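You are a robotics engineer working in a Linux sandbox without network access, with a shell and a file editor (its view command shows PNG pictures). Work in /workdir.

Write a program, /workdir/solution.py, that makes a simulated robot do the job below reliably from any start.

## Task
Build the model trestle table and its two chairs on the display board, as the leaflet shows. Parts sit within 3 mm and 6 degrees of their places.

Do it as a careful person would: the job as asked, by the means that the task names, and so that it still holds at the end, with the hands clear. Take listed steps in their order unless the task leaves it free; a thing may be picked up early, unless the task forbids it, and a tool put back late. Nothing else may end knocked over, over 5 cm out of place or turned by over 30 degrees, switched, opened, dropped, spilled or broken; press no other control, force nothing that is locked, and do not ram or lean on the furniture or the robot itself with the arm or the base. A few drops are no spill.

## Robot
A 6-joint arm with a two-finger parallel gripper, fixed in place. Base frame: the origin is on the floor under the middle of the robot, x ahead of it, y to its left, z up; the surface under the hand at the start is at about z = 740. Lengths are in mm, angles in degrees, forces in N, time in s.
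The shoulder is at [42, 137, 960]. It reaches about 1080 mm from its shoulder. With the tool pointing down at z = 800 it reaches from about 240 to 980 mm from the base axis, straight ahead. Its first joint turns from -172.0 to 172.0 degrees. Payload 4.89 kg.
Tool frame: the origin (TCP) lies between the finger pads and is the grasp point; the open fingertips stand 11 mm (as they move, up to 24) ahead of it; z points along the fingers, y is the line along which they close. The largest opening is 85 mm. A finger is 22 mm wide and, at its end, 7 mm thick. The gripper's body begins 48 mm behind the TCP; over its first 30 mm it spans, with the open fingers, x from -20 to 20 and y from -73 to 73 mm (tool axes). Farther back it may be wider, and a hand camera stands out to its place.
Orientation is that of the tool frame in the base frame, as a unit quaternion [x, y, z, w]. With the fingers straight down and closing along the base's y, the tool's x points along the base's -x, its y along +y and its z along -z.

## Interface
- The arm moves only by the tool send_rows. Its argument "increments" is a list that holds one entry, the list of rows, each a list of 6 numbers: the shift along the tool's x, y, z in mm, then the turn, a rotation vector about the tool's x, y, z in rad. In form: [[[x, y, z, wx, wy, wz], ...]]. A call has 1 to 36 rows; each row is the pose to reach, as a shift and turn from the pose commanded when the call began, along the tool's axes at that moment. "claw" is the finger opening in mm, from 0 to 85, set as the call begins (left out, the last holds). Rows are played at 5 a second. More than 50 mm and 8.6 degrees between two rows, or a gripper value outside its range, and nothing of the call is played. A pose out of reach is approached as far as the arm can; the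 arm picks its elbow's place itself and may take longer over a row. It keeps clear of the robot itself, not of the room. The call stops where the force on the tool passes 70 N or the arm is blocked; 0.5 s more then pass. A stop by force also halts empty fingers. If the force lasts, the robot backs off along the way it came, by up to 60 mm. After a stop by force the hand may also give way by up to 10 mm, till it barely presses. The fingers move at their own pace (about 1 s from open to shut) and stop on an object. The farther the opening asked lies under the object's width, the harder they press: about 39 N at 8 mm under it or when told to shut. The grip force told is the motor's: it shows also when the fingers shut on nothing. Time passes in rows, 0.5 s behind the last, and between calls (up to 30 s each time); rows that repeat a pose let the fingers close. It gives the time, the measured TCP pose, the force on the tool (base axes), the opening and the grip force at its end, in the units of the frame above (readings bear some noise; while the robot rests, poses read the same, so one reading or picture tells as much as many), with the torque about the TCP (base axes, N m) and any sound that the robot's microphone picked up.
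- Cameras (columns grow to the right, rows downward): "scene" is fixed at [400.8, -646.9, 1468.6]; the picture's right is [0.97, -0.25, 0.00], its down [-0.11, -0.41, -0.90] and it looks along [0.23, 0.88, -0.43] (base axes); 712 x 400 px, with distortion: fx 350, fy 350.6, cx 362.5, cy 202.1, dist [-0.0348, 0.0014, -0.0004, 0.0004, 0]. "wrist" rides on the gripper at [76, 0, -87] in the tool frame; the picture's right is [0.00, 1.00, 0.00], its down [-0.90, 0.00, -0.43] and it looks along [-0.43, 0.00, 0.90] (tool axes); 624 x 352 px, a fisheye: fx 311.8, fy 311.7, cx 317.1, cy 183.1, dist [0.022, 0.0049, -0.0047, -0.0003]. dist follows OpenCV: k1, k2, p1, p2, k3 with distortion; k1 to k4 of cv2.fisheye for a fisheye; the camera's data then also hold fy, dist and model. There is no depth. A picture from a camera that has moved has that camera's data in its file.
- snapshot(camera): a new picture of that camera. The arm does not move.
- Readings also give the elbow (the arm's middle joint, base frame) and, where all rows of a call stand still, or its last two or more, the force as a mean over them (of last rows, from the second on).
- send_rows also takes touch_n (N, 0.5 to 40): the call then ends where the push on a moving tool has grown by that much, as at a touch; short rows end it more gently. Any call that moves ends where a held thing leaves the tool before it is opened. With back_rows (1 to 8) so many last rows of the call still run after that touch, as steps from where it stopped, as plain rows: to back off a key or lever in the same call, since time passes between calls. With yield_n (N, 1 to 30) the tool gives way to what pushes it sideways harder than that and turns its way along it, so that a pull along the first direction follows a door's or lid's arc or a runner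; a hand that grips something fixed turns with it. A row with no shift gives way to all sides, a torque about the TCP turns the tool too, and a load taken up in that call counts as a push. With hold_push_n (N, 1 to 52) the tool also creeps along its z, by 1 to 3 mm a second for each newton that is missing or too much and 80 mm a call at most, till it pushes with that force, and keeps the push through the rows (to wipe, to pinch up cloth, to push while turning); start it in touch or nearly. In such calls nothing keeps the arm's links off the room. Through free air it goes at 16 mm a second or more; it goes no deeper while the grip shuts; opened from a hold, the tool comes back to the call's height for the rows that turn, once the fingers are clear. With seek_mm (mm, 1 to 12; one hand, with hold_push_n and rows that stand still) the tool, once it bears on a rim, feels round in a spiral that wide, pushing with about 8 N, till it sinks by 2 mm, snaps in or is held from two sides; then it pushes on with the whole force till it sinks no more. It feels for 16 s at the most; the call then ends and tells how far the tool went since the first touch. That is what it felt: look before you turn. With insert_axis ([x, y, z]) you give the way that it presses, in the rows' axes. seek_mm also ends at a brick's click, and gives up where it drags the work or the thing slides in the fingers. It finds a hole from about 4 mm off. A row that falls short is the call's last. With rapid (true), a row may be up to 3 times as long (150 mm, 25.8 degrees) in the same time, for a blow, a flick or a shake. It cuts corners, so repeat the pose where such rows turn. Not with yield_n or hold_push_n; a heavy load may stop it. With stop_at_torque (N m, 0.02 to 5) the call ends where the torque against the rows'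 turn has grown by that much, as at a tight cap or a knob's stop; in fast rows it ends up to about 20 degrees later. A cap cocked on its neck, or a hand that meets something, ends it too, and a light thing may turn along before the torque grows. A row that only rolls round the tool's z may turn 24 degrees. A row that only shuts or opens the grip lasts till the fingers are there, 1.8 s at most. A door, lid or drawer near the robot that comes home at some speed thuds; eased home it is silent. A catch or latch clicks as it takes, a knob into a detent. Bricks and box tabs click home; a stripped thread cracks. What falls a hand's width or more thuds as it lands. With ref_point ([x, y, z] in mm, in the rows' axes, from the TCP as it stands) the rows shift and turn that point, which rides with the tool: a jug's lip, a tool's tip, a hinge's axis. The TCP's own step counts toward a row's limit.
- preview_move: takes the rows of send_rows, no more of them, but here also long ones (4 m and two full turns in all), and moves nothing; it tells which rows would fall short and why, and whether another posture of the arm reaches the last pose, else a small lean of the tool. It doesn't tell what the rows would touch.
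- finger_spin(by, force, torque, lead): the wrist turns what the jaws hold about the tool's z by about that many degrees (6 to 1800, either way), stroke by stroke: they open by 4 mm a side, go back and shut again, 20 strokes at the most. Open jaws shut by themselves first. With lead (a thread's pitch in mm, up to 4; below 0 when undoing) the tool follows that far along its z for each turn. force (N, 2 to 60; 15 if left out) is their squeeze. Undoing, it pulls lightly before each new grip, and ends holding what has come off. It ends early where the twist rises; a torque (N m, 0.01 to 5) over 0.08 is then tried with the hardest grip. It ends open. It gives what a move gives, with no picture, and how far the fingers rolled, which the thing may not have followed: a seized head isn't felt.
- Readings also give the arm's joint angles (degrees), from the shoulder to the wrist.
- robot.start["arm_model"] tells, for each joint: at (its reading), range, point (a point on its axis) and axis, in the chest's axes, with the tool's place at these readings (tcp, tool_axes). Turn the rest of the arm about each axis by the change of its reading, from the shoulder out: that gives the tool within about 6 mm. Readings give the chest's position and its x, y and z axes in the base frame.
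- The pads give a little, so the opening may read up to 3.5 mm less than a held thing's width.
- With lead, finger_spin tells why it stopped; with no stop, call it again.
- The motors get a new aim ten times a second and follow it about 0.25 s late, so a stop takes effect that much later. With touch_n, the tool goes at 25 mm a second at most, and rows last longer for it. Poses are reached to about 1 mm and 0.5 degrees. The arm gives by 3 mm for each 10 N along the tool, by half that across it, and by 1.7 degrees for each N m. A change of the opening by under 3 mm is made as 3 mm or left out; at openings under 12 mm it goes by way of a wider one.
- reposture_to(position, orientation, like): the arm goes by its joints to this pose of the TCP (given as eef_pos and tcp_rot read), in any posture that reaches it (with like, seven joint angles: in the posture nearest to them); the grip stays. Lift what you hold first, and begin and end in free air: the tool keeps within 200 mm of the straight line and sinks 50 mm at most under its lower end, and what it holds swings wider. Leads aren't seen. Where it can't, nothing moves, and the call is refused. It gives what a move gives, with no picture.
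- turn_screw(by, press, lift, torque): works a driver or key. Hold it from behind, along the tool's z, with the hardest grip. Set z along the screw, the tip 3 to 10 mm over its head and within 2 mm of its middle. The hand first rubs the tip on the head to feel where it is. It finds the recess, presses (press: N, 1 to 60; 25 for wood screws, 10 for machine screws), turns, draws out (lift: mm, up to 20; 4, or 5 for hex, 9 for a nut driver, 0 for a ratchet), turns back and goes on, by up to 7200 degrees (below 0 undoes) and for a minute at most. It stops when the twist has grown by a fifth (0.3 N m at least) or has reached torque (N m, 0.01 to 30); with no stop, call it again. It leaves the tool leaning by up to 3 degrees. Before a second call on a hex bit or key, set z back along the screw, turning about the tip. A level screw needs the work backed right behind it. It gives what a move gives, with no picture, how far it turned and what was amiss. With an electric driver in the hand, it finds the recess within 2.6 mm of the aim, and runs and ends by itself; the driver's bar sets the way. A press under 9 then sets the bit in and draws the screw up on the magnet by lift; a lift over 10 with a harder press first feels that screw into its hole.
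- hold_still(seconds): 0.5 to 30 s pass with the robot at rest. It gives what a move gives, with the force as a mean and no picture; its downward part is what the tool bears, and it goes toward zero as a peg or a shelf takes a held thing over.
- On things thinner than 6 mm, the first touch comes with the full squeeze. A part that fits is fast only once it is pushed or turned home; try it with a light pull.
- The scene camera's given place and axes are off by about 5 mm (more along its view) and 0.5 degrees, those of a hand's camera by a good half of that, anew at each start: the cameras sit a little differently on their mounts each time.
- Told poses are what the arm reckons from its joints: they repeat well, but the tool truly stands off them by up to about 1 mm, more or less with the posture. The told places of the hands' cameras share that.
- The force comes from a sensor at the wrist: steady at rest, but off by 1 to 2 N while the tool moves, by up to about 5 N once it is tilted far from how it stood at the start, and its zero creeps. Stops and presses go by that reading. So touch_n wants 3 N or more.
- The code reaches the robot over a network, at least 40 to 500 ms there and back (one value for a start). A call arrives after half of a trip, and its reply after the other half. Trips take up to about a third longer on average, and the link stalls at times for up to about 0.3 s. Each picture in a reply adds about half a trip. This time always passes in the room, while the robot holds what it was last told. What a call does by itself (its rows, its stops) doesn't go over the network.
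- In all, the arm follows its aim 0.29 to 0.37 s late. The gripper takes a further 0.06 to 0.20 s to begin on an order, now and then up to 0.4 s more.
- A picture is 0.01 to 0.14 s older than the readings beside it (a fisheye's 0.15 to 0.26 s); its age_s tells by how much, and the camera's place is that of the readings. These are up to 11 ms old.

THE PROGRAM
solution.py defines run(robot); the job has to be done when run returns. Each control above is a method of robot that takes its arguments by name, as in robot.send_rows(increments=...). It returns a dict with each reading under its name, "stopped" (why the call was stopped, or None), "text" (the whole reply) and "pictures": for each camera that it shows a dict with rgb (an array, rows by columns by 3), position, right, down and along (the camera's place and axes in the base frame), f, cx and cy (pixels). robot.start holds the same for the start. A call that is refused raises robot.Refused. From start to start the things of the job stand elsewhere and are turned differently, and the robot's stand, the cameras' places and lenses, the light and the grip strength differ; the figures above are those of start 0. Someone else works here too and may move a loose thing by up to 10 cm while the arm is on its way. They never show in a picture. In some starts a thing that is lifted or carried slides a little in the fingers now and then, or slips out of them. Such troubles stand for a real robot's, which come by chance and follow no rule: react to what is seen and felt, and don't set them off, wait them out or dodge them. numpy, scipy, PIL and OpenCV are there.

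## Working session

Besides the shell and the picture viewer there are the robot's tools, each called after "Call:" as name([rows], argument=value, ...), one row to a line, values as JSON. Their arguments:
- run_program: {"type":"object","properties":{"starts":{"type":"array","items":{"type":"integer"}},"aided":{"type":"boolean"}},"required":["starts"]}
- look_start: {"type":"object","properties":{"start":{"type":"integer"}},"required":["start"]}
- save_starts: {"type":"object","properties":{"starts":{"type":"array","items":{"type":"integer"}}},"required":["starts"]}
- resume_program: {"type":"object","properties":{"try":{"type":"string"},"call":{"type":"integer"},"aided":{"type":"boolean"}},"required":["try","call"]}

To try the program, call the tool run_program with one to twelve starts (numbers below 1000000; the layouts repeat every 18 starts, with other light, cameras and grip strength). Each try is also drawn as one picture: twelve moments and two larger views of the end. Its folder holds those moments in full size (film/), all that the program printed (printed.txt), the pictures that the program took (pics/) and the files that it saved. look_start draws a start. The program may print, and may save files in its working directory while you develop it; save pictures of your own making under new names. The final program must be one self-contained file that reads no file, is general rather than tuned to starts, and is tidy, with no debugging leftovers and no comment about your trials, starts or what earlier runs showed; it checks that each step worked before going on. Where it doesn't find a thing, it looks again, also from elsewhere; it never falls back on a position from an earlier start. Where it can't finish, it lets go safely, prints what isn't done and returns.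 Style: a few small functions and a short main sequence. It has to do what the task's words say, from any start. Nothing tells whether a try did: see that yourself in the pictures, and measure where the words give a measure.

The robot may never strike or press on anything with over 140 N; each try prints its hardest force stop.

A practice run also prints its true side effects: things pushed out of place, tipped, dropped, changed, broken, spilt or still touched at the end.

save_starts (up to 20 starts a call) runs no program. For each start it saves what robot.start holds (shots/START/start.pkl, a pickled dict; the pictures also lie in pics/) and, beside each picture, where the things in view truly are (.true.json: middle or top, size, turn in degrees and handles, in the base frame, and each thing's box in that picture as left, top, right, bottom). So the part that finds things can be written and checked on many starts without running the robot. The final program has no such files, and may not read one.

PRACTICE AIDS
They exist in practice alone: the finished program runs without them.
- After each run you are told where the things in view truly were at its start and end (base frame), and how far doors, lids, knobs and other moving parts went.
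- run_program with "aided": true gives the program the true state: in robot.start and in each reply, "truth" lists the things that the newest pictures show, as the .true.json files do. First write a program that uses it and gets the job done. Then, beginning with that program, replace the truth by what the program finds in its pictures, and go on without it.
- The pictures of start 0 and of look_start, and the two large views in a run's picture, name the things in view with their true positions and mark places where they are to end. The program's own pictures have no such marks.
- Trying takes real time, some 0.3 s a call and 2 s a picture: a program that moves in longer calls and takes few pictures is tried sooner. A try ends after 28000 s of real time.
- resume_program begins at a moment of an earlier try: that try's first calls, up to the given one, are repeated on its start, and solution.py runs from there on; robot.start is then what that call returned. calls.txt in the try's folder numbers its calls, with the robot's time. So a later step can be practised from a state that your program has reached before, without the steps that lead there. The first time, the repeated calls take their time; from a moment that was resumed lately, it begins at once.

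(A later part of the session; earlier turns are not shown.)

```bash
cd /workdir && cat src/65_scene.py src/70_plan.py
```

```text
# ---------------------------------------------------------------- the bench and what lies on it

PITCH = 2.5
PLAN = grid((-720, -440), (720, 440), PITCH)    # the bench's plane round the board, in the board's frame


@dataclass(eq=False)
class Part:
    kind: str
    pose: np.ndarray
    score: float = 0.0
    built: bool = False

    @property
    def shape(self):
        return SHAPES[self.kind]

    @property
    def middle(self):
        return apply(self.pose, self.shape.middle)


def mosaic(views, points, image_of):
    """The median, over the views that see them, of an image's values at a grid of points."""
    layers = [np.ma.array(values, mask=np.broadcast_to(~view.sees(points).T, values.T.shape).T)
              for view in views for values in [view.sample(image_of(view), points)]]
    return np.ma.median(np.ma.stack(layers), 0).filled(np.nan)


def longest_run(flags):
    """The first and last index of the longest run of true flags."""
    gaps = np.r_[-1, np.flatnonzero(~flags), len(flags)]
    k = np.diff(gaps).argmax()
    return gaps[k] + 1, gaps[k + 1] - 1


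def redness(hues):
    """Above zero for the kit's wood and leather; the hues are counted from the bench's."""
    return hues @ [1, 0.3] - 0.055


class Scene:
    """The board, the bench's outline, the leaflet and its steps, the parts, and what else the fingers have met."""

    def __init__(self, board, views, steps):
        self.board, self.steps, self.parts, self.fixtures, self.bumps = board, steps, [], [(BOARD, board)], []
        hues = mosaic(views, apply(board, PLAN), lambda view: view.hues)
        beside = (abs(PLAN[..., :2]) < [450, 220]).all(2) & (hues[..., 1] < -0.2)
        views[0].camera.tint = np.median(hues[beside], 0)
        hues -= views[0].camera.tint
        front, back = longest_run((redness(hues) > 0).mean(1) < 0.6)
        left, right = longest_run((abs(hues[front:back]) < [0.05, 0.09]).all(2).mean(0) > 0.08)
        self.low, self.high = PLAN[front, left + 8, :2], PLAN[back, right - 9, :2]
        on_bench = ((PLAN[..., :2] > self.low + 8) & (PLAN[..., :2] < self.high - 8)).all(2)
        self.add_leaflet(on_bench & (hues[..., 1] > 0.22) & (abs(PLAN[..., :2]) > BOARD.high[:2] + 20).any(2))

    def add_leaflet(self, white):
        """It stands behind the board and leans back from its lower edge."""
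        white = cv2.morphologyEx(np.uint8(white), cv2.MORPH_OPEN, np.ones((5, 5)))
        labels = cv2.connectedComponents(white)[1]
        sizes = np.bincount(labels.ravel(), white.ravel())
        if sizes.max() > 1500:
            points = PLAN[labels == sizes.argmax()]
            left, right = (points[np.argmin(points @ [0.45 * side, 1, 0])] for side in (1, -1))
            self.fixtures.append((LEAFLET, self.board @ shift(*(left + right) / 2) @ turn(Z, heading(right - left))))

    def bodies(self, *without):
        return self.fixtures + [(part.shape, part.pose) for part in self.parts if part not in without]

    def loose(self, kind=None):
        return [part for part in self.parts if not part.built and kind in (None, part.kind)]

    def wood(self, view):
        """For each pixel 1 where it shows a part, -1 where it doesn't, and 0 where colour can't tell."""
        if view.wood is None:
            frame = grid(self.low, self.high + 1, 4)
            outline = np.vstack([frame[0], frame[:, -1], frame[-1, ::-1], frame[::-1, 0]])
            known = cv2.fillPoly(0 * view.clear, [np.int32(view.pixels(apply(self.board, outline)))], 1) & view.clear
            known &= 1 - view.cover([apply(pose, shape.corners[[0, 1, 2, 3, -4, -3, -2, -1]])
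                                     for shape, pose in self.fixtures if shape is LEAFLET])
            view.wood = np.float32(np.tanh(redness(view.hues - view.camera.tint) / 0.025) * known)
        return view.wood


# ---------------------------------------------------------------- finding parts

VOXEL = 3.0


def probes(kind, pose):
    """Forty points in the wood of a part at this pose, then forty in the air beside them."""
    shape, random = SHAPES[kind], np.random.default_rng(0)
    points = random.uniform(shape.low, shape.high, (1000, 3))
    inside = apply(pose, points[shape.distance(points)[:, shape.tones == WOOD].min(1) < -0.5][:40])
    points = inside[random.integers(40, size=1500)] + random.uniform(-20, 20, (1500, 3)) * [1, 1, 0]
    corners = apply(pose, shape.corners)
    distance = np.maximum(corners.min(0) - points, points - corners.max(0))[:, :2].max(1)
    return np.vstack([inside, points[(distance > 4.5) & (distance < 9)][:40]])


def resting(kind, rotation, level=0.0):
    """The pose of a part turned so, with its middle over the origin and its lowest corner at this level."""
    shape = SHAPES[kind]
    return shift(*-apply(rotation, shape.middle)[:2], level - apply(rotation, shape.corners)[:, 2].min()) @ rotation


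def occupancy(scene, views, low, high):
    """Voxels over a rectangle of the bench: toward 1 where all views show wood, toward -1 where any doesn't."""
    volume, masks = [], []
    for view in views:
        size = 2 * int(7 * view.focal[0] / (view.eye[2] - BENCH_Z)) + 1
        disc = cv2.getStructuringElement(cv2.MORPH_ELLIPSE, (size, size))
        sure = np.float32(cv2.blur(scene.wood(view), (3, 3)) > 0.5)
        whole = cv2.morphologyEx(cv2.dilate(sure, np.ones((3, 3))), cv2.MORPH_CLOSE, disc)
        masks.append(np.where(scene.wood(view), 0.6 * sure + 1.4 * whole - 1, 0))
    for z in np.arange(0, 84, VOXEL):
        points = apply(scene.board, grid(low, high, VOXEL, z))
        values = np.array([view.sample(mask, points) for view, mask in zip(views, masks)])
        volume.append(np.clip(np.minimum(values, 2 * values).sum(0) / ((values != 0).sum(0) + 0.1), -1, 1))
    return np.float32(volume)


def guesses(scene, views, low, high, kinds):
    """Parts, in each way that they can lie, where their wood fills occupied voxels and has free ones round it."""
    volume = occupancy(scene, views, low, high)
    _, rows, columns = volume.shape
    occupied = [np.flatnonzero(layer > 0) for layer in volume]
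    for kind in kinds:
        for (rotation, oddness), level in product(RESTS[kind], LEVELS[kind]):
            rest = resting(kind, rotation, level)
            points = probes(kind, rest)
            best, yaws = np.zeros((2, rows * columns), np.float32)
            for yaw in np.linspace(0, 180, int(np.hypot(*points.T[:2]).max() * 0.6), endpoint=False):
                cells = np.int32(np.round(apply(turn(Z, yaw), points) / VOXEL))
                offsets = cells @ [1, columns, rows * columns]
                places = occupied[cells[0, 2]] - cells[0, :2] @ [1, columns]
                places = places[(places >= 0) & (places < best.size)]
                places = places[volume.take(places[:, None] + offsets[1:9], mode='clip').sum(1) > 0]
                values = volume.take(places[:, None] + offsets, mode='clip').reshape(-1, 2, 40)
                scores = (values.sum(2) / (0.75 * (values != 0).sum(2) + 10)) @ [1, -1]
                better = scores > best[places]
                best[places[better]], yaws[places[better]] = scores[better], yaw
            peaks = best == cv2.dilate(best.reshape(rows, columns), np.ones((9, 9))).ravel()
            for place in np.flatnonzero(peaks & (best > 1.0)):
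                spot = shift(*low + VOXEL * np.array([place % columns, place // columns]))
                yield Part(kind, scene.board @ spot @ turn(Z, yaws[place]) @ rest, best[place] - oddness)


def likeness(scene, part, views, others):
    """The area (mm2) of unexplained wood, holes and pale pegs that the part accounts for, and its whole area."""
    gain, area, pitch = 0.0, 0.0, 2.5 if part.kind == 'plank' else 1.4
    for view in views:
        sight = unit(part.middle - view.eye)
        across = unit(np.cross(part.pose[:3, 0] + 1e-6, sight))
        axes = np.array([np.cross(sight, across), across, sight])
        corners = (apply(part.pose, part.shape.corners) - view.eye) @ axes.T
        distance = corners[:, 2].mean()
        corners *= distance / corners[:, 2:]
        rays = unit(grid(corners.min(0), corners.max(0), pitch, distance).reshape(-1, 3) @ axes)
        depth, tone, _ = cast([(part.shape, part.pose)], view.eye, rays)
        rays, depth, tone = (a[tone != BENCH] for a in (rays, depth, tone))
        other_depth, other_tone, _ = cast(others, view.eye, rays)
        wood, grey = (view.sample(image, view.eye + rays) for image in (scene.wood(view), view.grey))
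        shown = (depth < other_depth) & (wood != 0)
        if (shown & (tone == WOOD)).any():
            darkness = np.log((np.median(grey[shown & (tone == WOOD)]) + 5) / (grey + 5))
            wood = np.where(other_tone == WOOD, np.minimum(wood, 0), wood)
            worth = np.select([tone == PALE, tone == HOLE], [np.minimum(-wood, 0), 1 + 8 * (darkness.clip(0, 0.8) - 0.4)], wood)
            gain, area = gain + worth[shown].sum(), area + shown.sum()
    return np.array([gain, area]) * pitch ** 2 / len(views)


def nearest_views(views, point, count=4):
    return sorted((view for view in views if view.sees(point)), key=lambda view: np.linalg.norm(view.eye - point))[:count]


def nearby(bodies, part, reach=70):
    """The bodies that come so close to the part."""
    span = np.linalg.norm(part.shape.high - part.shape.middle) + reach
    return [(shape, pose) for shape, pose in bodies if box_distance(shape, pose, part.middle) < span]


def box_distance(shape, pose, points):
    local = apply(inv(pose), points)
    return np.maximum(shape.low - local, local - shape.high).max(-1)


def best_fit(scene, rivals, views, others):
    """Of several readings of one thing the one that the pictures bear out best, fitted; None if none does."""
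    others, fits, tried = nearby(others, rivals[0]), [], []
    gains = np.array([likeness(scene, part, views, others)[0] for part in rivals])
    for rival in [rivals[k] for k in np.argsort(-gains) if gains[k] > max(50, 0.25 * gains.max())]:
        if len(tried) == 7 or tried.count(rival.kind) == 2:
            continue
        tried.append(rival.kind)
        pose, quality = refine(rival.shape, rival.pose, views, (4, 4, 4, 4, 6, 6), others, (6, 3))
        for flip in [np.eye(4)] + LOOKALIKES.get(rival.kind, []) * int(quality > 0.25):
            twin = Part(rival.kind, *refine(rival.shape, pose @ flip, views, (2, 2, 2, 4, 4, 4), others, (3,)))
            gain, area = likeness(scene, twin, views, others)
            print('     ', twin.kind, round(tilt(twin.pose)), round(rival.score, 2), round(gain), round(area), round(twin.score, 2)) if DEBUG else 0  #DBG
            if gain > max(150, 0.25 * area) and twin.score > 0.33:
                fits.append((gain * twin.score, twin))
    return max(fits, key=lambda fit: fit[0], default=(0, None))[1]


def detect(scene, views, low, high, kinds, others):
    """The parts that the views show within a rectangle of the bench, apart from the others that are known."""
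    pool, found = sorted(guesses(scene, views, low, high, kinds), key=lambda part: -part.score), []
    middles = np.array([part.middle for part in pool]).reshape(-1, 3)
    covers = np.array([covered(part.shape, part.pose, middles) for part in pool])
    left = np.ones(len(pool), bool)
    for shape, pose in others:
        left &= ~covered(shape, pose, middles) | (shape is BOARD)
    while left.any():
        lead = left.argmax()
        rivals = [pool[k] for k in np.flatnonzero(left & (covers[lead] | covers[:, lead]))]
        rivals = [part for k, part in enumerate(rivals) if sum(part.kind == ahead.kind for ahead in rivals[:k]) < 3]
        near = nearest_views(views, middles[lead])
        part = best_fit(scene, rivals, near, others + [(part.shape, part.pose) for part in found]) if near else None
        print('  ->', part and (part.kind, part.middle.round())) if DEBUG else 0  #DBG
        found += [part] if part else []
        left &= ~(covered(part.shape, part.pose, middles) if part else covers[lead])
        left[lead] = False
    return found


def covered(shape, pose, points):
    """Which points lie in, over or under a body's box."""
    return box_distance(shape, pose, points * [1, 1, 0] + apply(pose, shape.middle) * Z) < 5


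def settled(part, views, others):
    """The part's pose, squared up with the bench or a rack if it lies there as good as flat."""
    heights, rests = apply(part.pose, part.shape.corners)[:, 2], []
    for (rotation, _), level in product(RESTS[part.kind], LEVELS[part.kind]):
        yaw = heading((part.pose @ inv(rotation))[:3, 0])
        rests.append(shift(*part.middle[:2], BENCH_Z) @ turn(Z, yaw) @ resting(part.kind, rotation, level))
    misses = [abs(apply(rest, part.shape.corners)[:, 2] - heights).max() for rest in rests]
    dbg('settle', min(misses), tilt(part.pose), heights.min() - BENCH_Z)  #DBG
    if min(misses) > 5:
        return part.pose
    return refine(part.shape, rests[np.argmin(misses)], views, (2, 2, 0.01, 0.01, 0.01, 3), others, (4, 3))[0]


def offset(shape, a, b):
    """How far a shape's corners lie apart, at most, between two poses."""
    return np.linalg.norm(apply(a - b, shape.corners), axis=1).max()


def track(scene, part, views):
    """Fit a loose part anew; tells whether it is still there."""
    fit = best_fit(scene, [part], views, scene.bodies(part))
    if fit:
        part.pose, part.score = settled(fit, views, nearby(scene.bodies(part), fit)), fit.score
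    return bool(fit)


def complete(scene, views, low, high):
    """Add the parts that are missing from the scene, as far as the views show them within a rectangle."""
    for _ in range(2):
        lacking = {kind: count - sum(part.kind == kind for part in scene.parts) for kind, count in COUNTS.items()}
        kinds, surplus = [kind for kind in lacking if lacking[kind]], False
        for part in sorted(detect(scene, views, low, high, kinds, scene.bodies()), key=lambda part: -part.score):
            surplus |= not lacking[part.kind]
            if lacking[part.kind]:
                lacking[part.kind] -= 1
                scene.parts.append(part)
        if not surplus or not any(lacking.values()):
            break


# ---------------------------------------------------------------- choosing a grip

STANDOFF = 40.0         # how far back from a grip the hand stops to look
RELEASE = 7.0           # how much wider than a part the fingers open to let it go


class Relief:
    """How high things stand on the bench, on a 1 mm grid, widened by several safety margins."""
    MARGINS = (2, 4, 9, 20)
    LOW, SIZE = np.array([-900, -600]), np.array([1800, 1200])

    def __init__(self, scene, bodies):
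        self.to_grid = shift(*-self.LOW) @ inv(scene.board)
        top = np.full(self.SIZE[::-1], 300, np.float32)
        for beyond, height in ((130, 70), (50, 0)):
            (left, _), (right, back) = np.int32([scene.low - self.LOW - beyond, scene.high - self.LOW + beyond])
            top[:back - beyond, max(left, 0):right] = height
        solids = [apply(self.to_grid @ pose, corners) for shape, pose in bodies for corners in shape.rings]
        for corners in sorted(solids, key=lambda corners: corners[:, 2].max()):
            cv2.fillConvexPoly(top, cv2.convexHull(np.int32(16 * corners[:, :2])), max(0.0, corners[:, 2].max()), shift=4)
        self.layers = np.array([cv2.dilate(top, np.ones((2 * margin - 1,) * 2)) for margin in self.MARGINS])

    def rise(self, pose, points, margin):
        """How far the points must be raised to be clear; margin is an index, for all of them or for each."""
        points = apply(self.to_grid @ pose, points)
        x, y = np.clip(np.int32(points[:, :2] + 0.5), 0, self.SIZE - 1).T
        return (self.layers[margin, y, x] - points[:, 2] + 3 * (margin > 0)).max()


@lru_cache(maxsize=None)
def sweep(shut, opening):
    """Points of the hand as it comes in open and shuts, and the margin that each needs."""
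    points = np.vstack([hand_shape(shut).points] + [hand_shape(opening).points - back * Z for back in (0, 15, STANDOFF)])
    points = points[points[:, 2] > -260]
    return points, np.int32(points[:, 2] < -30) + (points[:, 2] < -75)


@dataclass
class Plan:
    grip: np.ndarray           # the tool in the part's frame, once the fingers are shut
    approach: np.ndarray       # the same before they shut; closing squares up a part that they meet askew
    width: float               # the part's width between the fingers
    span: float                # the room that it takes there before
    cost: float
    opening: float = 0.0
    goal: np.ndarray = None    # where the part goes
    short: float = 0.0         # how far above that the fingers have to let go


def grips(part, skews):
    """All the ways to take the part as it lies, whether or not there is room."""
    for axis, middle, size, cost in HANDLES[part.kind]:
        closing, size = np.eye(3)[axis], np.array(size)
        face = np.array(list(product(np.linspace(-0.45, 0.45, 10), repeat=3))) * size * (1 - closing)
        for angle, skew in product(range(0, 360, 5), skews):
            ahead = apply(turn(closing, angle), Y if axis == 2 else -Z)
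            if (part.pose[:3, :3] @ ahead)[2] > -0.5:
                continue
            across, extent = np.cross(closing, ahead), min(abs(ahead) @ size / 2, 16)
            askew = shift(*middle) @ turn(part.pose[2, :3], skew) @ shift(*-np.array(middle))
            span = (size[axis] + 30 * np.sin(np.radians(abs(skew)))) / np.cos(np.radians(skew))
            for bite in np.arange(3 - extent, extent + 2.1 * (abs(ahead).max() < 0.99), 1.0 if extent < 7 else 2.0):
                area = np.mean((abs(face @ across) < 11) & (face @ ahead < bite)) * size.prod() / size[axis]
                for side in BOTH * int(area > 45):
                    grip = shift(*middle + ahead * (bite - tip_reach(size[axis])))
                    grip[:3, :3] = np.transpose([side * across, side * closing, ahead])
                    yield Plan(grip, askew @ grip, size[axis], span, cost + 250 / area + abs(skew) / 4)


def strain(tools, lift):
    """A cost for the arm's posture at these poses and so far above them; infinite out of reach."""
    (low, roll), (high, _) = posture(tools), posture(shift(z=lift) @ tools)
    lean = np.degrees(np.arccos(np.clip(-tools[..., 2, 2], -1, 1)))
    cost = lean / 20 + (lean / 50) ** 2 + (roll / 130) ** 2 + np.maximum(0, low - 795) / 15
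    return np.where((np.maximum(low, high) > 812) | (low < 300) | (abs(roll) > 150), np.inf, cost)


def room_to_take(part, plan, relief):
    """How wide the fingers can open for this grip, and a cost if that is tight; None if they don't fit."""
    tool = part.pose @ plan.approach
    for play in (14, 8):
        opening = min(85, plan.span + play)
        points, margin = sweep(round(plan.width), round(opening))
        if relief.rise(tool, points, margin) < -1.2:
            return opening, (play < 14) + 0.7 * (relief.rise(tool, points, margin + 1) > 3)
    return None


def plan_move(part, goals, relief, spare=0.0, skews=(0,)):
    """The best grip for one of the goals (pose, cost), with the fingers stopping up to spare mm short; or None."""
    plans, best = list(grips(part, skews)), None
    if not plans or not goals:
        return None
    costs = np.array([plan.cost for plan in plans]) + strain(part.pose @ np.array([plan.approach for plan in plans]), 20)
    tools = np.array([goal for goal, _ in goals]) @ np.array([plan.grip for plan in plans])[:, None]
    costs = costs[:, None] + strain(tools, SINK[part.kind] + 20) + [cost for _, cost in goals]
    room = lru_cache(maxsize=None)(lambda k: room_to_take(part, plans[k], relief))
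    for cost, k, g in sorted((costs[k, g], k, g) for k in range(len(plans)) for g in np.argsort(costs[k])[:2]):
        if cost >= (best.cost if best else np.inf):
            break
        points, margin = sweep(round(plans[k].width), round(plans[k].span + RELEASE))
        short = max(0.0, relief.rise(tools[k, g], points, margin) + 1)
        if short <= spare and room(k):
            cost += room(k)[1] + 0.4 * short + 0.5 * (relief.rise(tools[k, g], points, margin + 1) > 3 + short)
            if not best or cost < best.cost:
                best = replace(plans[k], cost=cost, opening=room(k)[0], goal=goals[g][0], short=short)
    return best


def surroundings(scene, part, *without, also=()):
    """The relief of all but this part; a part that lies raised has its rack under and beside it."""
    corners = apply(inv(scene.board) @ part.pose, part.shape.corners)
    low, high = corners.min(0), corners.max(0)
    rack = Shape(block(*(low + high)[:2] / 2, 0, *(high - low)[:2] + 40, np.clip(low[2], 1, 12)), pitch=50)
    return Relief(scene, scene.bodies(part, *without) + scene.bumps + [(rack, scene.board)] * int(low[2] > 2) + list(also))


def plan_step(scene, part, *without):
    """The best move of a part to the next place for its kind; None if there is none."""
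    step = next(step for step in scene.steps if step.kind == part.kind and not step.part)
    return plan_move(part, step.goals(scene.board), surroundings(scene, part, *without), 5 if part.kind == 'plank' else 0)


def effort(scene, part, *without, also=()):
    """What it costs to take a part at all."""
    plan = plan_move(part, [(part.pose, 0)], surroundings(scene, part, *without, also=also), np.inf)
    return plan.cost if plan else np.inf


def neighbours(scene, part, point):
    """The other loose parts round a point, nearest first."""
    distances = {other: box_distance(other.shape, other.pose, point) for other in scene.loose() if other is not part}
    return sorted((other for other in distances if distances[other] < 150), key=distances.get)


def shut_in(scene, part, goal):
    """The loose parts that would be much harder to take once this part stands at its goal."""
    return [other for other in neighbours(scene, part, goal[:3, 3])
            if effort(scene, other, part, also=[(part.shape, goal)]) > effort(scene, other) + 4]


# ---------------------------------------------------------------- free places on the bench

def clearance(scene, views):
    """For each point of the bench's plan, how far the bare bench reaches round it."""
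    roughness = mosaic(views, apply(scene.board, PLAN), lambda view: view.roughness)
    inside = ((PLAN[..., :2] > scene.low) & (PLAN[..., :2] < scene.high)).all(2)
    bare = inside & (roughness < np.nanpercentile(roughness[inside], 25) + 0.08)
    bare &= (abs(PLAN[..., :2]) > BOARD.high[:2] + 15).any(2)
    return cv2.distanceTransform(np.uint8(bare), cv2.DIST_L2, 5) * PITCH


def free_places(scene, kind, rotation, room):
    """For each heading the best bare place (pose, cost) for a part that is turned so."""
    spots, places = PLAN[::6, ::6][room[::6, ::6] > 15], []
    far = np.linalg.norm(apply(scene.board, spots)[:, :2] - SHOULDER[:2], axis=1)
    for yaw in range(0, 360, 30):
        rest = turn(Z, yaw) @ resting(kind, rotation)
        cells = np.int32((spots[:, None] + apply(rest, SHAPES[kind].points[::4]) - PLAN[0, 0]) / PITCH)
        free = room[cells[..., 1].clip(0, len(room) - 1), cells[..., 0].clip(0, room.shape[1] - 1)].min(1)
        costs = 40 / (free.clip(0, 50) + 5) + ((far - 600) / 200) ** 2 + np.where(free < 3, np.inf, 0)
        if len(costs) and np.isfinite(costs.min()):
            places.append((scene.board @ shift(*spots[costs.argmin()]) @ rest, costs.min()))
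    return places


def plan_aside(scene, part, room):
    """A move to a bare place from which the part is easy to build in, or at least lies nearer to upright."""
    def sequel(pose):
        plan = plan_step(scene, replace(part, pose=pose), part)
        return plan.cost if plan else 20 + tilt(pose) / 10

    choices = [[(pose, cost + sequel(pose)) for pose, cost in free_places(scene, part.kind, rotation, room)]
               for rotation, oddness in RESTS[part.kind] if not oddness or 45 < tilt(rotation) < tilt(part.pose) + 20]
    if part.kind in BARS and tilt(part.pose) > 45:
        choices += [[(pose, cost + 8) for pose, cost in free_places(scene, part.kind, turn(X, 48 * side), room)] for side in BOTH]
    relief = surroundings(scene, part)
    for skews in ((0,), (-24, -12, 12, 24)):
        plans = [plan for places in choices for plan in [plan_move(part, places, relief, 3, skews)] if plan]
        if plans:
            return min(plans, key=lambda plan: plan.cost)
    return None


# ---------------------------------------------------------------- the leaflet's steps

@dataclass(eq=False)
class Step:
    """One part's place: on the board or one earlier part, or else across two earlier parts."""
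    kind: str
    offset: np.ndarray
    on: tuple = ()
    part: Part = None

    def goal(self, board):
        """The upright pose for the part, from where the parts under it truly stand."""
        poses = [(step.part.pose if step.part else step.goal(board)) @ self.offset for step in self.on] or [board @ self.offset]
        if len(poses) == 1:
            return shift(*poses[0][:3, 3]) @ turn(Z, heading(poses[0][:3, 0]))
        return shift(*(poses[0] + poses[1])[:3, 3] / 2) @ turn(Z, heading((poses[1] - poses[0])[:3, 3]))

    def goals(self, board):
        return [(self.goal(board) @ turn(Z, flip), 0.0) for flip in ((0,) if self.kind == 'frame' else (0, 180))]

    def goal_near(self, board, pose):
        """The goal that is turned the same way round as this pose."""
        return min((goal for goal, _ in self.goals(board)), key=lambda goal: gap(goal, pose)[1])


def leaflet_steps():
    def each(kind, offset, under):
        return [Step(kind, offset, (step,)) for step in under]

    frames = [Step('frame', shift(58 * side, 74.8, DECK - 5)) for side in BOTH]
    splats = each('splat', shift(0, 21.15, 49), frames)
    feet = [Step('foot', shift(78 * side, TABLE_Y, DECK) @ turn(Z, 90)) for side in BOTH]
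    lowers = each('lower', shift(z=12), feet)
    uppers = each('upper', shift(z=38.6), lowers)
    bearers = each('bearer', shift(z=29.7), uppers)
    return (frames + each('seat', shift(0, -3.95, 53.5), frames) + splats + each('crest', shift(z=57.5), splats)
            + feet + lowers + [Step('stretcher', shift(z=29.8), tuple(lowers))] + uppers + bearers
            + [Step('plank', shift(46.2 * k, 0, 8.6), tuple(bearers)) for k in (0, 1, -1)])
```

```bash
cd /workdir && cat src/80_hands.py src/90_main.py dev/dbg.py dev/mk.py dev/lib.py dev/sp.py dev/ed.py
```

```text
# ---------------------------------------------------------------- looking, taking and putting

FINGERTIP = Shape(block(0, 0, 0, 18, 6, 1))
TRIALS = ((0, 0), (0, 0), (1.3, 0), (-1.3, 0), (0, 1.2), (0, -1.2), (2.6, 0), (-2.6, 0))   # mm off the aim, to feel for a joint


class Worker:
    """The arm at the bench, with what it knows of the scene and what it holds."""

    def __init__(self, arm, scene):
        self.arm, self.scene, self.surveys = arm, scene, 0
        self.held, self.grasp, self.bite = None, None, 0.0   # the part in the fingers, its pose in the tool frame, their opening

    def load(self):
        """Points of the hand and of what it holds, in the tool frame."""
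        points = hand_shape(round(self.arm.width)).points
        return np.vstack([points, apply(self.grasp, self.held.shape.points)]) if self.held else points

    def go(self, goal, **options):
        """Travel to a pose, over everything that stands on the way."""
        relief, points = Relief(self.scene, self.scene.bodies(self.held)), self.load()
        hang = max(pose[2, 3] - apply(pose, points)[:, 2].min() for pose in (self.arm.pose, goal))
        for height in BENCH_Z + hang + np.arange(80, 330, 15):
            if all(relief.rise(pose, points, 3) < -12 for pose in crossing(self.arm.pose, goal, height)):
                break
        return self.arm.travel(goal, height, **options)

    # Looking

    def look_at_board(self):
        """A picture, with the arm's own small error taken out by means of the board in it."""
        view = self.arm.look()
        if self.held:
            self.held.pose = view.tool @ self.grasp
        board, quality = refine(BOARD, self.scene.board, [view], (1, 1, 0.7, 0.1, 0.1, 0.2), self.scene.bodies()[1:], (4, 3),
                                shift(*view.tool[:3, 3]))
        view.fix = self.scene.board @ inv(board)
        dbg('fix', tw(inv(view.tool) @ view.fix @ view.tool), quality)  #DBG
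        return view

    def views_of(self, part, distance):
        """Two pictures of a part's place from different sides, where least stands in the way."""
        others, options, views = self.scene.bodies(part), [], []
        relief, points = Relief(self.scene, others), apply(part.pose, part.shape.points[::5])
        for swing in (-60, 60, -90, 90, -30, 30):
            for farther in range(0, 200, 20):
                tool = vantage(part.middle, bearing(part.middle) + swing, distance + farther, -4)
                if relief.rise(tool, hand_shape(85).points, 3) < -10:
                    break
            eye = apply(tool, MOUNT[:3, 3])
            hidden = cast(others, eye, unit(points - eye))[0] < np.linalg.norm(points - eye, axis=1) - 1
            options.append((hidden.mean() + farther / 300 + abs(abs(swing) - 60) / 200, swing, tool))
        pairs = [(a, b) for a, b in product(options, options) if b[1] - a[1] >= 90]
        for _, _, tool in min(pairs, key=lambda pair: pair[0][0] + pair[1][0]):
            self.go(tool, claw=85)
            views.append(self.arm.look())
        return views

    def inspect(self, part):
        """Measure a loose part from close by, and tell whether it is there; if not, search for it."""
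        before = part.pose  #DBG
        if track(self.scene, part, self.views_of(part, max(210, 1.1 * np.linalg.norm(part.shape.high - part.shape.low)))):
            dbg('inspect', part.kind, tw(inv(before) @ part.pose), part.score, 'z', part.pose[2, 3] - BENCH_Z, 'tilt', tilt(part.pose))  #DBG
            return True
        print(f'the {part.kind} is not where it was seen')
        self.search(part)
        return False

    def search(self, part):
        """Forget a part, and look for it round about its last place."""
        part.pose = shift(z=BENCH_Z + 20 - part.middle[2]) @ part.pose
        views, centre = self.views_of(part, 340), apply(inv(self.scene.board), part.middle)[:2]
        self.scene.parts.remove(part)
        self.scene.bumps.clear()
        complete(self.scene, views, np.maximum(centre - 230, self.scene.low), np.minimum(centre + 230, self.scene.high))

    def survey(self):
        """Pictures of the whole bench, each time from other places."""
        self.surveys += 1
        self.go(withdrawn(self.arm.pose, BENCH_Z + 230), claw=85)
        return survey(self.arm, self.scene.board, (0, 50, -50)[self.surveys % 3])

    def measure_held(self, view):
        """Fit the held part's pose in the fingers, where it may have slid; tells whether it shows there."""
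        part, tool, others = self.held, view.fix @ view.tool, self.scene.bodies(self.held)
        pads = tool @ shift(z=tip_reach(self.bite) - 8)

        def slid(x, z, angle):
            guess = pads @ shift(x, 0, z) @ turn(Y, angle) @ inv(pads) @ tool @ self.grasp
            return refine(part.shape, guess, [view], (3, 0.3, 3, 0.5, 6, 0.5), others, (10, 5, 3), pads)

        pose, quality = refine(part.shape, tool @ self.grasp, [view], (1, 0.6, 0.12, 0.7, 1, 0.7), others, (6, 3), pads)
        fits = [slid(0, 0, 0)]
        dbg('held', tw(inv(tool) @ pose @ inv(self.grasp)), quality, 'loose', tw(inv(tool) @ fits[0][0] @ inv(self.grasp))[[0, 2, 4]], fits[0][1])  #DBG
        if max(quality, fits[0][1]) < 0.45:
            fits += [slid(*start) for start in product((-6, 0, 6), (0, 7), (-24, -12, 0, 12, 24))]
        other, better = max(fits, key=lambda fit: fit[1])
        if better > quality + 0.06:
            pose, quality = other, better
            dbg('SLID', tw(inv(tool) @ pose @ inv(self.grasp)), quality)  #DBG
        self.grasp, part.pose = inv(tool) @ pose, pose
        return quality > 0.25

    def aim(self, step, plan):
        """Look, and tell the tool pose that puts the held part in its place; None if the part is lost."""
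        view = self.look_at_board()
        if not self.holding() or not self.measure_held(view):
            return None
        for part in (under.part for under in step.on):
            pose, quality = refine(part.shape, part.pose, [view], (0.3, 0.3, 0.05, 0.05, 0.05, 0.4), self.scene.bodies(part), (4, 3))
            dbg('under', part.kind, tw(inv(view.tool) @ pose @ inv(part.pose) @ view.tool), quality)  #DBG
            if quality > 0.35:
                part.pose = pose
        return inv(view.fix) @ step.goal_near(self.scene.board, plan.goal) @ inv(self.grasp)

    def sits(self, step, part):
        """Whether a part that was let go sits in its place."""
        view = self.look_at_board()
        part.pose, quality = refine(part.shape, part.pose, [view], (0.7, 0.7, 0.7, 1, 1, 1), self.scene.bodies(part), (6, 3))
        goal = step.goal_near(self.scene.board, part.pose)
        dbg('verify', tw(inv(goal) @ part.pose), quality, 'offset', offset(part.shape, goal, part.pose))  #DBG
        distance, angle = gap(goal, part.pose)
        if quality < 0.25 or distance > 2 or angle > 4 or offset(part.shape, goal, part.pose) > 3.5:
            return False
        part.pose = shift(*part.pose[:2, 3], goal[2, 3]) @ turn(Z, heading(part.pose[:3, 0]))
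        return True

    # Handling

    def holding(self):
        return self.held is not None and self.arm.width > self.bite - 3.5

    def reach_in(self, part, plan):
        """Bring the open fingers round a part; tells whether it was still there and nothing was in the way."""
        arm, scene = self.arm, self.scene
        self.go(part.pose @ plan.approach @ shift(z=-STANDOFF), claw=plan.opening)
        pose, quality = refine(part.shape, part.pose, [arm.look()], (1.5, 1.5, 0.1, 0.1, 0.1, 1.5), scene.bodies(part), (6, 3))
        dbg('pregrasp', tw(inv(part.pose) @ pose), quality)  #DBG
        if quality < 0.4 * part.score or gap(pose, part.pose)[0] > 3:
            return False
        part.pose, tool = pose, pose @ plan.approach
        arm.move(tool, step=4, rest=1, touch_n=4)
        dbg('down', tw(inv(tool) @ arm.pose), arm.force, arm.stopped)  #DBG
        if gap(arm.pose, tool)[0] < 2.5:
            return True
        print(f'the fingers met something beside the {part.kind}')
        if arm.stopped:
            scene.bumps += [(FINGERTIP, arm.pose @ shift(0, side * (plan.opening / 2 + 4), tip_reach(plan.opening))) for side in BOTH]
        arm.move(tool @ shift(z=-STANDOFF), step=10)
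        return False

    def take(self, part, plan):
        """Grip a part and lift it; tells whether it is in the fingers."""
        arm = self.arm
        if not self.reach_in(part, plan):
            return False
        arm.grip(max(0, plan.width - 10))
        dbg('grip', plan.width, arm.width, arm.reply['gripper_force'], arm.force)  #DBG
        error = untwist(inv(arm.pose) @ part.pose @ plan.approach)
        self.held, self.grasp, self.bite = part, twist(error * [1, 0, 1, 0, 1, 0]) @ inv(plan.grip), plan.width
        if self.holding() and arm.width < plan.span + 3.5 and arm.move(withdrawn(arm.pose, arm.pose[2, 3] + 20), step=5):
            self.scene.bumps.clear()
            return True
        print(f'the {part.kind} was not gripped as planned')
        self.let_go(plan.opening)
        return False

    def let_go(self, opening):
        """Open the fingers and draw them back."""
        self.arm.grip(min(85, opening))
        self.held.pose, self.held = self.arm.pose @ self.grasp, None
        self.arm.move(withdrawn(self.arm.pose @ shift(z=-STANDOFF), 0), step=10, rest=2)

    def set_down(self, plan, pose):
        """Stand the held part at a free place, or search for it if it has fallen from the fingers."""
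        part, tool = self.held, pose @ inv(self.grasp)
        if self.holding() and self.go(shift(z=25) @ tool) and self.arm.move(shift(z=-3) @ tool, step=2.5, rest=1, touch_n=4):
            dbg('set down without a touch')  #DBG
        lost = not self.holding()
        dbg('set down', tw(inv(tool) @ self.arm.pose), self.arm.stopped, 'lost' if lost else '')  #DBG
        self.let_go(plan.span + RELEASE)
        if lost:
            print(f'the {part.kind} has slipped from the fingers')
            self.search(part)

    def lower(self, tool, sink, short):
        """Lower the held part into its joint by touch; tells whether it went down all the way."""
        arm, end = self.arm, shift(z=short - (1 if short else 2.5)) @ tool
        arm.move(shift(z=sink + 1.5) @ tool, end, step=1.5, rest=1, touch_n=5)
        dbg('insert', 'err', tw(inv(tool) @ arm.pose), arm.force, arm.reply['ft_torque'], (arm.stopped or '')[:18], arm.reply.get('sound'))  #DBG
        if self.holding() and short + 1.5 < arm.pose[2, 3] - tool[2, 3] < sink - 3:
            arm.move(end, step=1, rest=1, touch_n=12)
            dbg('harder', 'err', tw(inv(tool) @ arm.pose), arm.force, arm.reply['ft_torque'], (arm.stopped or '')[:18], arm.reply.get('sound'))  #DBG
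        return arm.pose[2, 3] - tool[2, 3] < short + 2

    def fit(self, step, plan):
        """Carry the held part over its place and work it into its joint; tells whether it is in."""
        arm, sink = self.arm, SINK[step.kind]
        if not self.go(shift(z=sink + 20) @ plan.goal @ inv(self.grasp)):
            return False
        tool = self.aim(step, plan)
        for x, y in TRIALS:
            if tool is None or not arm.move(shift(z=max(0, tool[2, 3] + sink + 2 - arm.pose[2, 3])) @ arm.pose,
                                            shift(z=sink + 5) @ tool, step=5, rest=2):
                return False
            tool = self.aim(step, plan)
            if tool is not None and self.lower(shift(*x * np.cross(Z, tool[:3, 1]) + y * tool[:3, 1]) @ tool, sink, plan.short):
                tool = self.aim(step, plan)
                dbg('in?', tool is not None and offset(self.held.shape, arm.pose @ self.grasp, shift(z=plan.short) @ tool @ self.grasp))  #DBG
                if tool is not None and offset(self.held.shape, arm.pose @ self.grasp, shift(z=plan.short) @ tool @ self.grasp) < 3.5:
                    return True
        return False

    def press(self, part):
        """Push a plank down onto its dowels with the fingertips."""
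        for side in BOTH:
            point = apply(part.pose, [78 * side, 0, part.shape.high[2] + tip_reach(14)])
            tool = min((pointing(point, heading(part.pose[:3, 0]) + turned) for turned in (0, 180)), key=lambda pose: strain(pose, 20))
            self.go(shift(z=15) @ tool, claw=14)
            self.arm.move(shift(z=-8) @ tool, step=1.5, rest=1, touch_n=4)
            dbg('pressed', tw(inv(tool) @ self.arm.pose))  #DBG
            self.arm.move(withdrawn(tool, tool[2, 3] + STANDOFF), step=10, rest=2)


# ---------------------------------------------------------------- the job

def set_up(arm, steps):
    """Find the board, calibrate the camera on it, and find the parts."""
    board = find_board(arm)
    board = shift(*board[:2, 3], BENCH_Z) @ turn(Z, heading(board[:3, 0]))
    close = circle_board(arm, board)
    board = calibrate(arm.camera, board, close, (20, 10, 5, 3))
    wide = survey(arm, board)
    scene = Scene(calibrate(arm.camera, board, close + wide, (5, 3)), wide, steps)
    complete(scene, wide, scene.low, scene.high)
    return scene


def choose(worker, kind):
    """The loose part of this kind that is easiest to build in; the whole bench is searched anew if none is known."""
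    scene = worker.scene
    for _ in range(3):
        if scene.loose(kind):
            plans = {part: plan_step(scene, part) for part in scene.loose(kind)}
            return min(plans, key=lambda part: plans[part].cost if plans[part] else np.inf)
        views, scene.parts = worker.survey(), [part for part in scene.parts if part.built]
        complete(scene, views, scene.low, scene.high)
    raise Trouble(f'no {kind} was found')


def set_aside(worker, part):
    """Move a part to a better place or, if it can't be gripped, the neighbour that is in the way."""
    scene = worker.scene
    room = clearance(scene, worker.survey())
    blockers = (other for other in neighbours(scene, part, part.middle) if effort(scene, part, other) < np.inf)
    for mover in chain([part], blockers):
        if not worker.inspect(mover):
            return
        plan = plan_aside(scene, mover, room)
        if plan:
            dbg('aside', mover.kind, tw(plan.grip), plan.opening, plan.cost, 'to', apply(inv(scene.board), plan.goal[:3, 3]), tilt(plan.goal))  #DBG
            if worker.take(mover, plan):
                worker.set_down(plan, plan.goal)
            return
    print(f'no way was found to move the {part.kind} aside')


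def place(worker, step, part, plan):
    """Take a part, fit it and let it go; tells whether it then sits in its place."""
    origin = part.pose
    dbg('plan', step.kind, tw(plan.grip), plan.width, plan.opening, plan.cost, plan.short)  #DBG
    if not worker.take(part, plan):
        return False
    if not worker.fit(step, plan):
        worker.set_down(plan, origin)
        return False
    worker.let_go(plan.width + RELEASE)
    part.pose = shift(z=-plan.short) @ part.pose
    if worker.sits(step, part):
        return True
    if plan.short:
        worker.press(part)
        return worker.sits(step, part)
    return False


def build(worker, step):
    """Do one step of the leaflet, with several attempts if need be."""
    scene, detours = worker.scene, 0
    for _ in range(10):
        part = choose(worker, step.kind)
        hemmed = shut_in(scene, part, step.goal(scene.board)) if detours < 3 else []
        if hemmed:
            detours += 1
            set_aside(worker, hemmed[0])
        elif worker.inspect(part):
            plan = plan_step(scene, part)
            if plan is None or plan.cost > 10 + 5 * detours:
                detours += 1
                set_aside(worker, part)
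            elif place(worker, step, part, plan):
                part.built, step.part = True, part
                return
    raise Trouble(f'the {step.kind} could not be fitted')


def run(robot):
    arm, steps = Arm(robot), leaflet_steps()
    worker = resume(arm, steps) or Worker(arm, set_up(arm, steps))  #DBG
    for step in steps:
        if step.part: continue  #DBG
        checkpoint(worker, steps)  #DBG
        build(worker, step)
    checkpoint(worker, steps)  #DBG
    arm.move(withdrawn(arm.pose, BENCH_Z + 300))

import pickle, os, time
DEBUG = 0
np.set_printoptions(precision=2, suppress=True, linewidth=200)
def tw(T): return untwist(T) * [1, 1, 1, 57.3, 57.3, 57.3]
CALLS = [0]
def dbg(*a):
    print(f'[{CALLS[0]}]', *[round(float(x), 2) if isinstance(x, (float, np.floating)) else x for x in a], flush=True)
class Counting:
    def __init__(self, robot): self._r = robot
    def __getattr__(self, name):
        f = getattr(self._r, name)
        if name in ('start', 'Refused'): return f
        def g(*a, **k):
            CALLS[0] += 1
            return f(*a, **k)
        return g
def state_of(worker, steps):
    sc = worker.scene
    return dict(calls=CALLS[0], correction=worker.arm.camera.correction, tint=worker.arm.camera.tint, offset=worker.arm.offset,
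                board=sc.board, low=sc.low, high=sc.high, leaflet=[p for s, p in sc.fixtures if s is LEAFLET],
                parts=[(p.kind, p.pose, p.score, p.built) for p in sc.parts],
                steps=[sc.parts.index(s.part) if s.part in sc.parts else None for s in steps])
STATES = []
def checkpoint(worker, steps):
    STATES.append(state_of(worker, steps))
    pickle.dump(STATES, open('states.pkl', 'wb'))
    dbg('=== step', sum(bool(s.part) for s in steps), 'cpu', round(time.process_time()))
def scene_of(st, steps):
    sc = Scene.__new__(Scene)
    sc.board, sc.low, sc.high = st['board'], st['low'], st['high']
    sc.fixtures = [(BOARD, sc.board)] + [(LEAFLET, p) for p in st['leaflet']]
    sc.steps, sc.bumps = steps, []
    sc.parts = [Part(*p) for p in st['parts']]
    for s, k in zip(steps, st['steps']): s.part = None if k is None else sc.parts[k]
    return sc
RESUME = None
def resume(arm, steps):
    arm.robot = Counting(arm.robot)
    if RESUME is None: return None
    st = pickle.loads(RESUME)
    CALLS[0] = st['calls']
    arm.camera.correction, arm.camera.tint, arm.offset = st['correction'], st['tint'], st['offset']
    arm.read(arm.reply)
    return Worker(arm, scene_of(st, steps))
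"""mk.py            -> debug build;  mk.py final -> stripped build;  mk.py RUN K -> debug build resuming at checkpoint K of RUN"""
import sys,glob,pickle,re
src=''.join(open(f).read() for f in sorted(glob.glob('/workdir/src/*.py')))
if sys.argv[1:]==['final']:
    src=''.join(l for l in src.splitlines(True) if not l.rstrip().endswith('#DBG'))
    src=re.sub(r'#FINAL ','',src)
else:
    src+=open('/workdir/dev/dbg.py').read()
    if len(sys.argv)>2:
        st=pickle.load(open(f'/workdir/runs/{sys.argv[1]}/states.pkl','rb'))[int(sys.argv[2])]
        src+=f'RESUME = {pickle.dumps(st)!r}\n'; print('resume at call',st['calls'])
compile(src,'solution.py','exec')
open('/workdir/solution.py','w').write(src)
import sys,os,json,glob,time,pickle
sys.path.insert(0,'/workdir/dev')
from geo import load
from sheet import shots,bright,grid as tile
for f in sorted(os.path.relpath(q,'/workdir') for q in glob.glob('/workdir/src/*.py')):
    exec(compile(open('/workdir/'+f).read(),f,'exec'))
exec(open('/workdir/dev/dbg.py').read())
np.set_printoptions(precision=2,suppress=True,linewidth=160)
def draw(view,items,box=None,s=3,flip=True):
    """items: list of (shape,pose,others)"""
    a=bright(view.rgb[:,:,::-1]); es=[]
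    for shape,pose,others in items:
        es.append((Edges(view,shape,pose,others,3),pose))
    if box is None:
        P=np.vstack([view.pixels(apply(p,sh.corners)) for sh,p,_ in items]); c=(P.min(0)+P.max(0))/2
        box=(c[0],c[1],200,150)
    elif len(box)==2:
        P=np.vstack([view.pixels(apply(p,sh.corners)) for sh,p,_ in items]); c=(P.min(0)+P.max(0))/2
        box=(c[0],c[1],*box)
    u,v,w,h=box; k=-s if flip else s
    M=np.array([[k,0,s*w/2-k*u],[0,k,s*h/2-k*v]],float)
    a=cv2.warpAffine(a,M,(int(w*s),int(h*s)),flags=cv2.INTER_CUBIC)
    for e,pose in es:
        m,wt=e.match(inv(view.pose)@pose,1.)
        for q,ww,t in zip(e.origin@M[:,:2].T+M[:,2],wt,e.trust):
            cv2.circle(a,(int(q[0]*16),int(q[1]*16)),16,(0,255,0) if ww/t>0.3 else (0,0,255),-1,cv2.LINE_AA,4)
    return a
def run_state(run,k=-1):
    st=pickle.load(open(f'/workdir/runs/{run}/states.pkl','rb'))[k]; steps=leaflet_steps()
    cam=Camera(); cam.correction,cam.tint=st['correction'],st['tint']
    return scene_of(st,steps),steps,cam
def pic(run,n,cam,opening=85): return View(load(f'/workdir/runs/{run}/pics/{int(n):03d}_wrist.png'),opening,cam)
"""sp.py RUN call call ... : show the wrist pictures taken at/after these call numbers (debug numbering)"""
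import sys,glob,cv2,json,numpy as np
sys.path.insert(0,'/workdir/dev')
from sheet import grid
def pic_of_call(run,call):
    d=f'/workdir/runs/{run}'
    snaps=[int(l.split()[0]) for l in open(d+'/calls.txt') if 'snapshot' in l]
    fs=[f for f in sorted(glob.glob(d+'/pics/*_wrist.png'),key=lambda f:int(f.split('/')[-1].split('_')[0])) if not f.endswith('/000_wrist.png')]
    snaps=snaps[len(snaps)-len(fs):] if len(fs)<=len(snaps) else [0]*(len(fs)-len(snaps))+snaps
    k=max(i for i,c in enumerate(snaps) if c<=call)
    return fs[k],snaps[k]
if __name__=='__main__':
    ims=[]
    for c in map(int,sys.argv[2:]):
        f,c=pic_of_call(sys.argv[1],c); im=cv2.imread(f)[::-1,::-1]
        im=(255*(im/255.)**0.75).astype(np.uint8).copy(); cv2.putText(im,str(c),(5,20),0,0.6,(255,255,255),2); ims.append(im)
    cv2.imwrite('/tmp/o.png',grid(ims,2 if len(ims) in(2,4) else 3))
def sub(path, old, new, count=1):
    path='/workdir/src/'+path if '/' not in path else path
    s=open(path).read(); assert old in s, (path, old); open(path,'w').write(s.replace(old,new,count))
def subdef(path, start, new, end=None):
    """replace from the line starting with `start` up to the next def at the same indent (or `end`)"""
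    import re
    path='/workdir/src/'+path
    s=open(path).read(); a=s.index(start); ind=a-s.rfind('\n',0,a)-1; a-=ind
    if end: b=s.index(end,a+1)
    else:
        m=re.compile(r'\n+(?= {0,%d}\S)'%ind).search(s,a+ind+1); b=m.start()+1 if m else len(s)
    open(path,'w').write(s[:a]+new+s[b:])
```

```bash
cd /workdir; ls runs/014_start13 runs/014_start13/film | head -40; head -70 runs/014_start13/printed.txt | cut -c1-200
```

```text
runs/014_start13:
calls.txt
film
film.png
pics
printed.txt
solution.py
states.pkl

runs/014_start13/film:
00_154s.png
01_196s.png
02_247s.png
03_313s.png
04_390s.png
05_481s.png
06_599s.png
07_743s.png
08_919s.png
09_1137s.png
10_1418s.png
11_1703s.png
[365] === step 17 cpu 1
[369] settle 1.22 1.51 11.9
[369] inspect plank [-0.56 -1.57 -1.12 -0.08 -0.1  -0.56] 0.59 z 12.0 tilt 0.0
[369] plan plank [  0.     0.    23.29 180.01  -0.     0.  ] 44.1 58.1 2.25 0.0
[371] pregrasp [ 0.05 -0.99  0.    0.    0.01  0.01] 0.67
[372] down [ 0.53 -0.13  0.59  0.15  0.08 -0.16] [ 0.1 -0.3 -0.4] None
[373] grip 44.1 44.5 41.0 [ 0.  -0.6 -0.1]
[376] fix [-0.03 -0.32 -0.14 -0.   -0.   -0.  ] 0.7
[376] held [ 0.05  0.55 -0.02 -0.09  0.39  0.14] 0.67 loose [ 0.29 -0.84 -0.1 ] 0.72
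[376] under bearer [-0.39  0.08 -0.   -0.    0.   -0.01] 0.81
[376] under bearer [-0.04 -0.01 -0.    0.   -0.   -0.01] 0.25
[378] fix [ 0.17 -0.38 -0.12 -0.    0.   -0.01] 0.67
[378] held [ 0.13  0.07 -0.02 -0.03  0.12 -0.05] 0.71 loose [ 0.33 -0.78 -0.45] 0.77
[378] SLID [ 0.33  0.06 -0.78 -0.02 -0.45 -0.04] 0.77
[378] under bearer [-0.02 -0.01 -0.01  0.    0.   -0.  ] 0.78
[378] under bearer [-0.05  0.01 -0.   -0.   -0.    0.01] 0.24
[379] insert err [ 0.16  0.18 -5.25 -0.08 -0.65  0.27] [-0.3  0.   0.2] [-0.09, -0.14, 0.0] stopped in row 10: None
[380] harder err [ 0.66 -0.03 -5.05  0.1  -0.22 -0.2 ] [-0.4 -0.1  0.9] [-0.16, -0.17, -0.01] stopped in row 8:  None
[382] fix [ 0.07 -0.41 -0.09 -0.01 -0.01  0.03] 0.68
[382] held [ 0.53  0.06  0.01 -0.   -1.57 -0.07] 0.68 loose [ 0.85 -0.24 -2.43] 0.74
[382] SLID [ 0.85  0.04 -0.24 -0.01 -2.43 -0.05] 0.74
[382] under bearer [-0.43 -0.16 -0.01  0.    0.    0.07] 0.76
[382] under bearer [-0.07  0.04 -0.   -0.   -0.    0.03] 0.3
[383] insert err [ 0.4  -0.23 -1.08 -0.17  0.04  0.17] [ 0.1 -0.2 -0.4] [0.05, 0.01, 0.01] stopped in row 13: None
[384] fix [ 0.3  -0.52 -0.21 -0.   -0.01  0.03] 0.67
[384] held [ 0.06  0.01 -0.   -0.01  0.04  0.02] 0.71 loose [ 0.02 -0.19 -0.09] 0.74
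[384] under bearer [-0.11  0.04 -0.01 -0.    0.    0.02] 0.73
[384] under bearer [ 0.   -0.03  0.    0.    0.   -0.02] 0.22
[384] in? 1.72
[387] fix [-0.1  -0.21 -0.28 -0.   -0.02  0.  ] 0.69
[387] verify [ 0.22  0.09  1.01 -0.08 -0.05 -0.23] 0.81 offset 1.25
[387] === step 18 cpu 4
[391] settle 1.06 0.81 12.05
[391] inspect plank [-0.45  0.77 -0.74 -0.22 -0.12 -0.  ] 0.54 z 12.0 tilt 0.0
[391] plan plank [  0.     0.    27.29 180.01  -0.     0.  ] 44.1 58.1 5.5 4.14
[393] pregrasp [-0.6  -1.43  0.01  0.    0.02 -0.03] 0.62
[394] down [ 0.64  0.26  0.61 -0.    0.02 -0.29] [ 0.  -0.1 -0.4] None
[395] grip 44.1 44.5 39.8 [-0.2 -0.4  0. ]
[398] fix [ 0.07 -0.46  0.04  0.01  0.    0.  ] 0.52
[398] held [ 0.16  0.45 -0.   -0.1  -0.15  0.06] 0.49 loose [ 1.42 -0.74 -1.39] 0.45
[398] under bearer [-0.   -0.01 -0.    0.    0.   -0.08] 0.79
[398] under bearer [-0. -0. -0. -0. -0. -0.] 0.0
[400] fix [-0.04 -0.38 -0.03  0.01 -0.   -0.  ] 0.61
[400] held [-0.02  0.19 -0.01 -0.06  0.39  0.13] 0.58 loose [ 0.86 -1.1   0.21] 0.7
[400] SLID [ 0.86  0.05 -1.1  -0.02  0.21  0.21] 0.7
[400] under bearer [ 0.02  0.01  0.    0.   -0.   -0.  ] 0.74
[400] under bearer [-0. -0. -0. -0. -0.  0.] 0.0
[401] insert err [-0.08 -0.19 -5.62  0.24  0.01  0.01] [ 0.  -0.3  0. ] [0.03, 0.0, 0.0] stopped in row 10: None
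[402] fix [ 0.07 -0.32 -0.12  0.    0.   -0.02] 0.63
[402] held [-0.01  0.01  0.    0.   -0.04 -0.01] 0.64 loose [ 0.18  0.04 -0.29] 0.65
[402] under bearer [ 0.01 -0.12 -0.    0.01 -0.   -0.08] 0.71
[402] under bearer [-0. -0.  0. -0. -0. -0.] 0.0
[402] in? 1.96
[405] fix [-0.14 -0.09  0.07 -0.01 -0.   -0.02] 0.64
[405] verify [ 0.01 -1.5   1.32  0.73 -1.55  0.19] 0.59 offset 5.27
[407] pressed [ 0.15  0.17  0.93  0.23 -0.34  0.  ]
[410] pressed [-0.58  0.73  5.36  0.09  0.21  0.  ]
[412] fix [-0.17 -0.19 -0.04 -0.01 -0.01 -0.01] 0.65
[412] verify [ 0.78 -1.53  1.2   0.68 -0.97 -0.1 ] 0.53 offset 4.17
[416] settle 90.2 3.7 98.99
[416] inspect plank [-0.26 -1.01 -3.67  3.01  1.05 -0.12] 0.79 z 100.6 tilt 3.7
[441] settle 90.2 3.77 99.18
[441] inspect plank [ 0.2  -0.03  0.09  0.07 -0.1   0.06] 0.8 z 100.69 tilt 3.77
no way was found to move the plank aside
[445] settle 1.16 0.59 11.58
[445] inspect plank [-0.39  0.63 -0.31 -0.94 -0.32 -0.02] 0.59 z 12.0 tilt 0.0
[445] plan plank [  0.     0.    27.29 180.01  -0.     0.  ] 44.1 58.1 5.48 4.14
[447] pregrasp [-0.52 -0.86  0.    0.    0.02  0.05] 0.68
[448] down [-0.2  -0.22 -0.58  0.22 -0.05  0.19] [-0.6 -0.2 -0.2] None
[449] grip 44.1 44.5 40.1 [-0.4 -0.1  0.2]
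```

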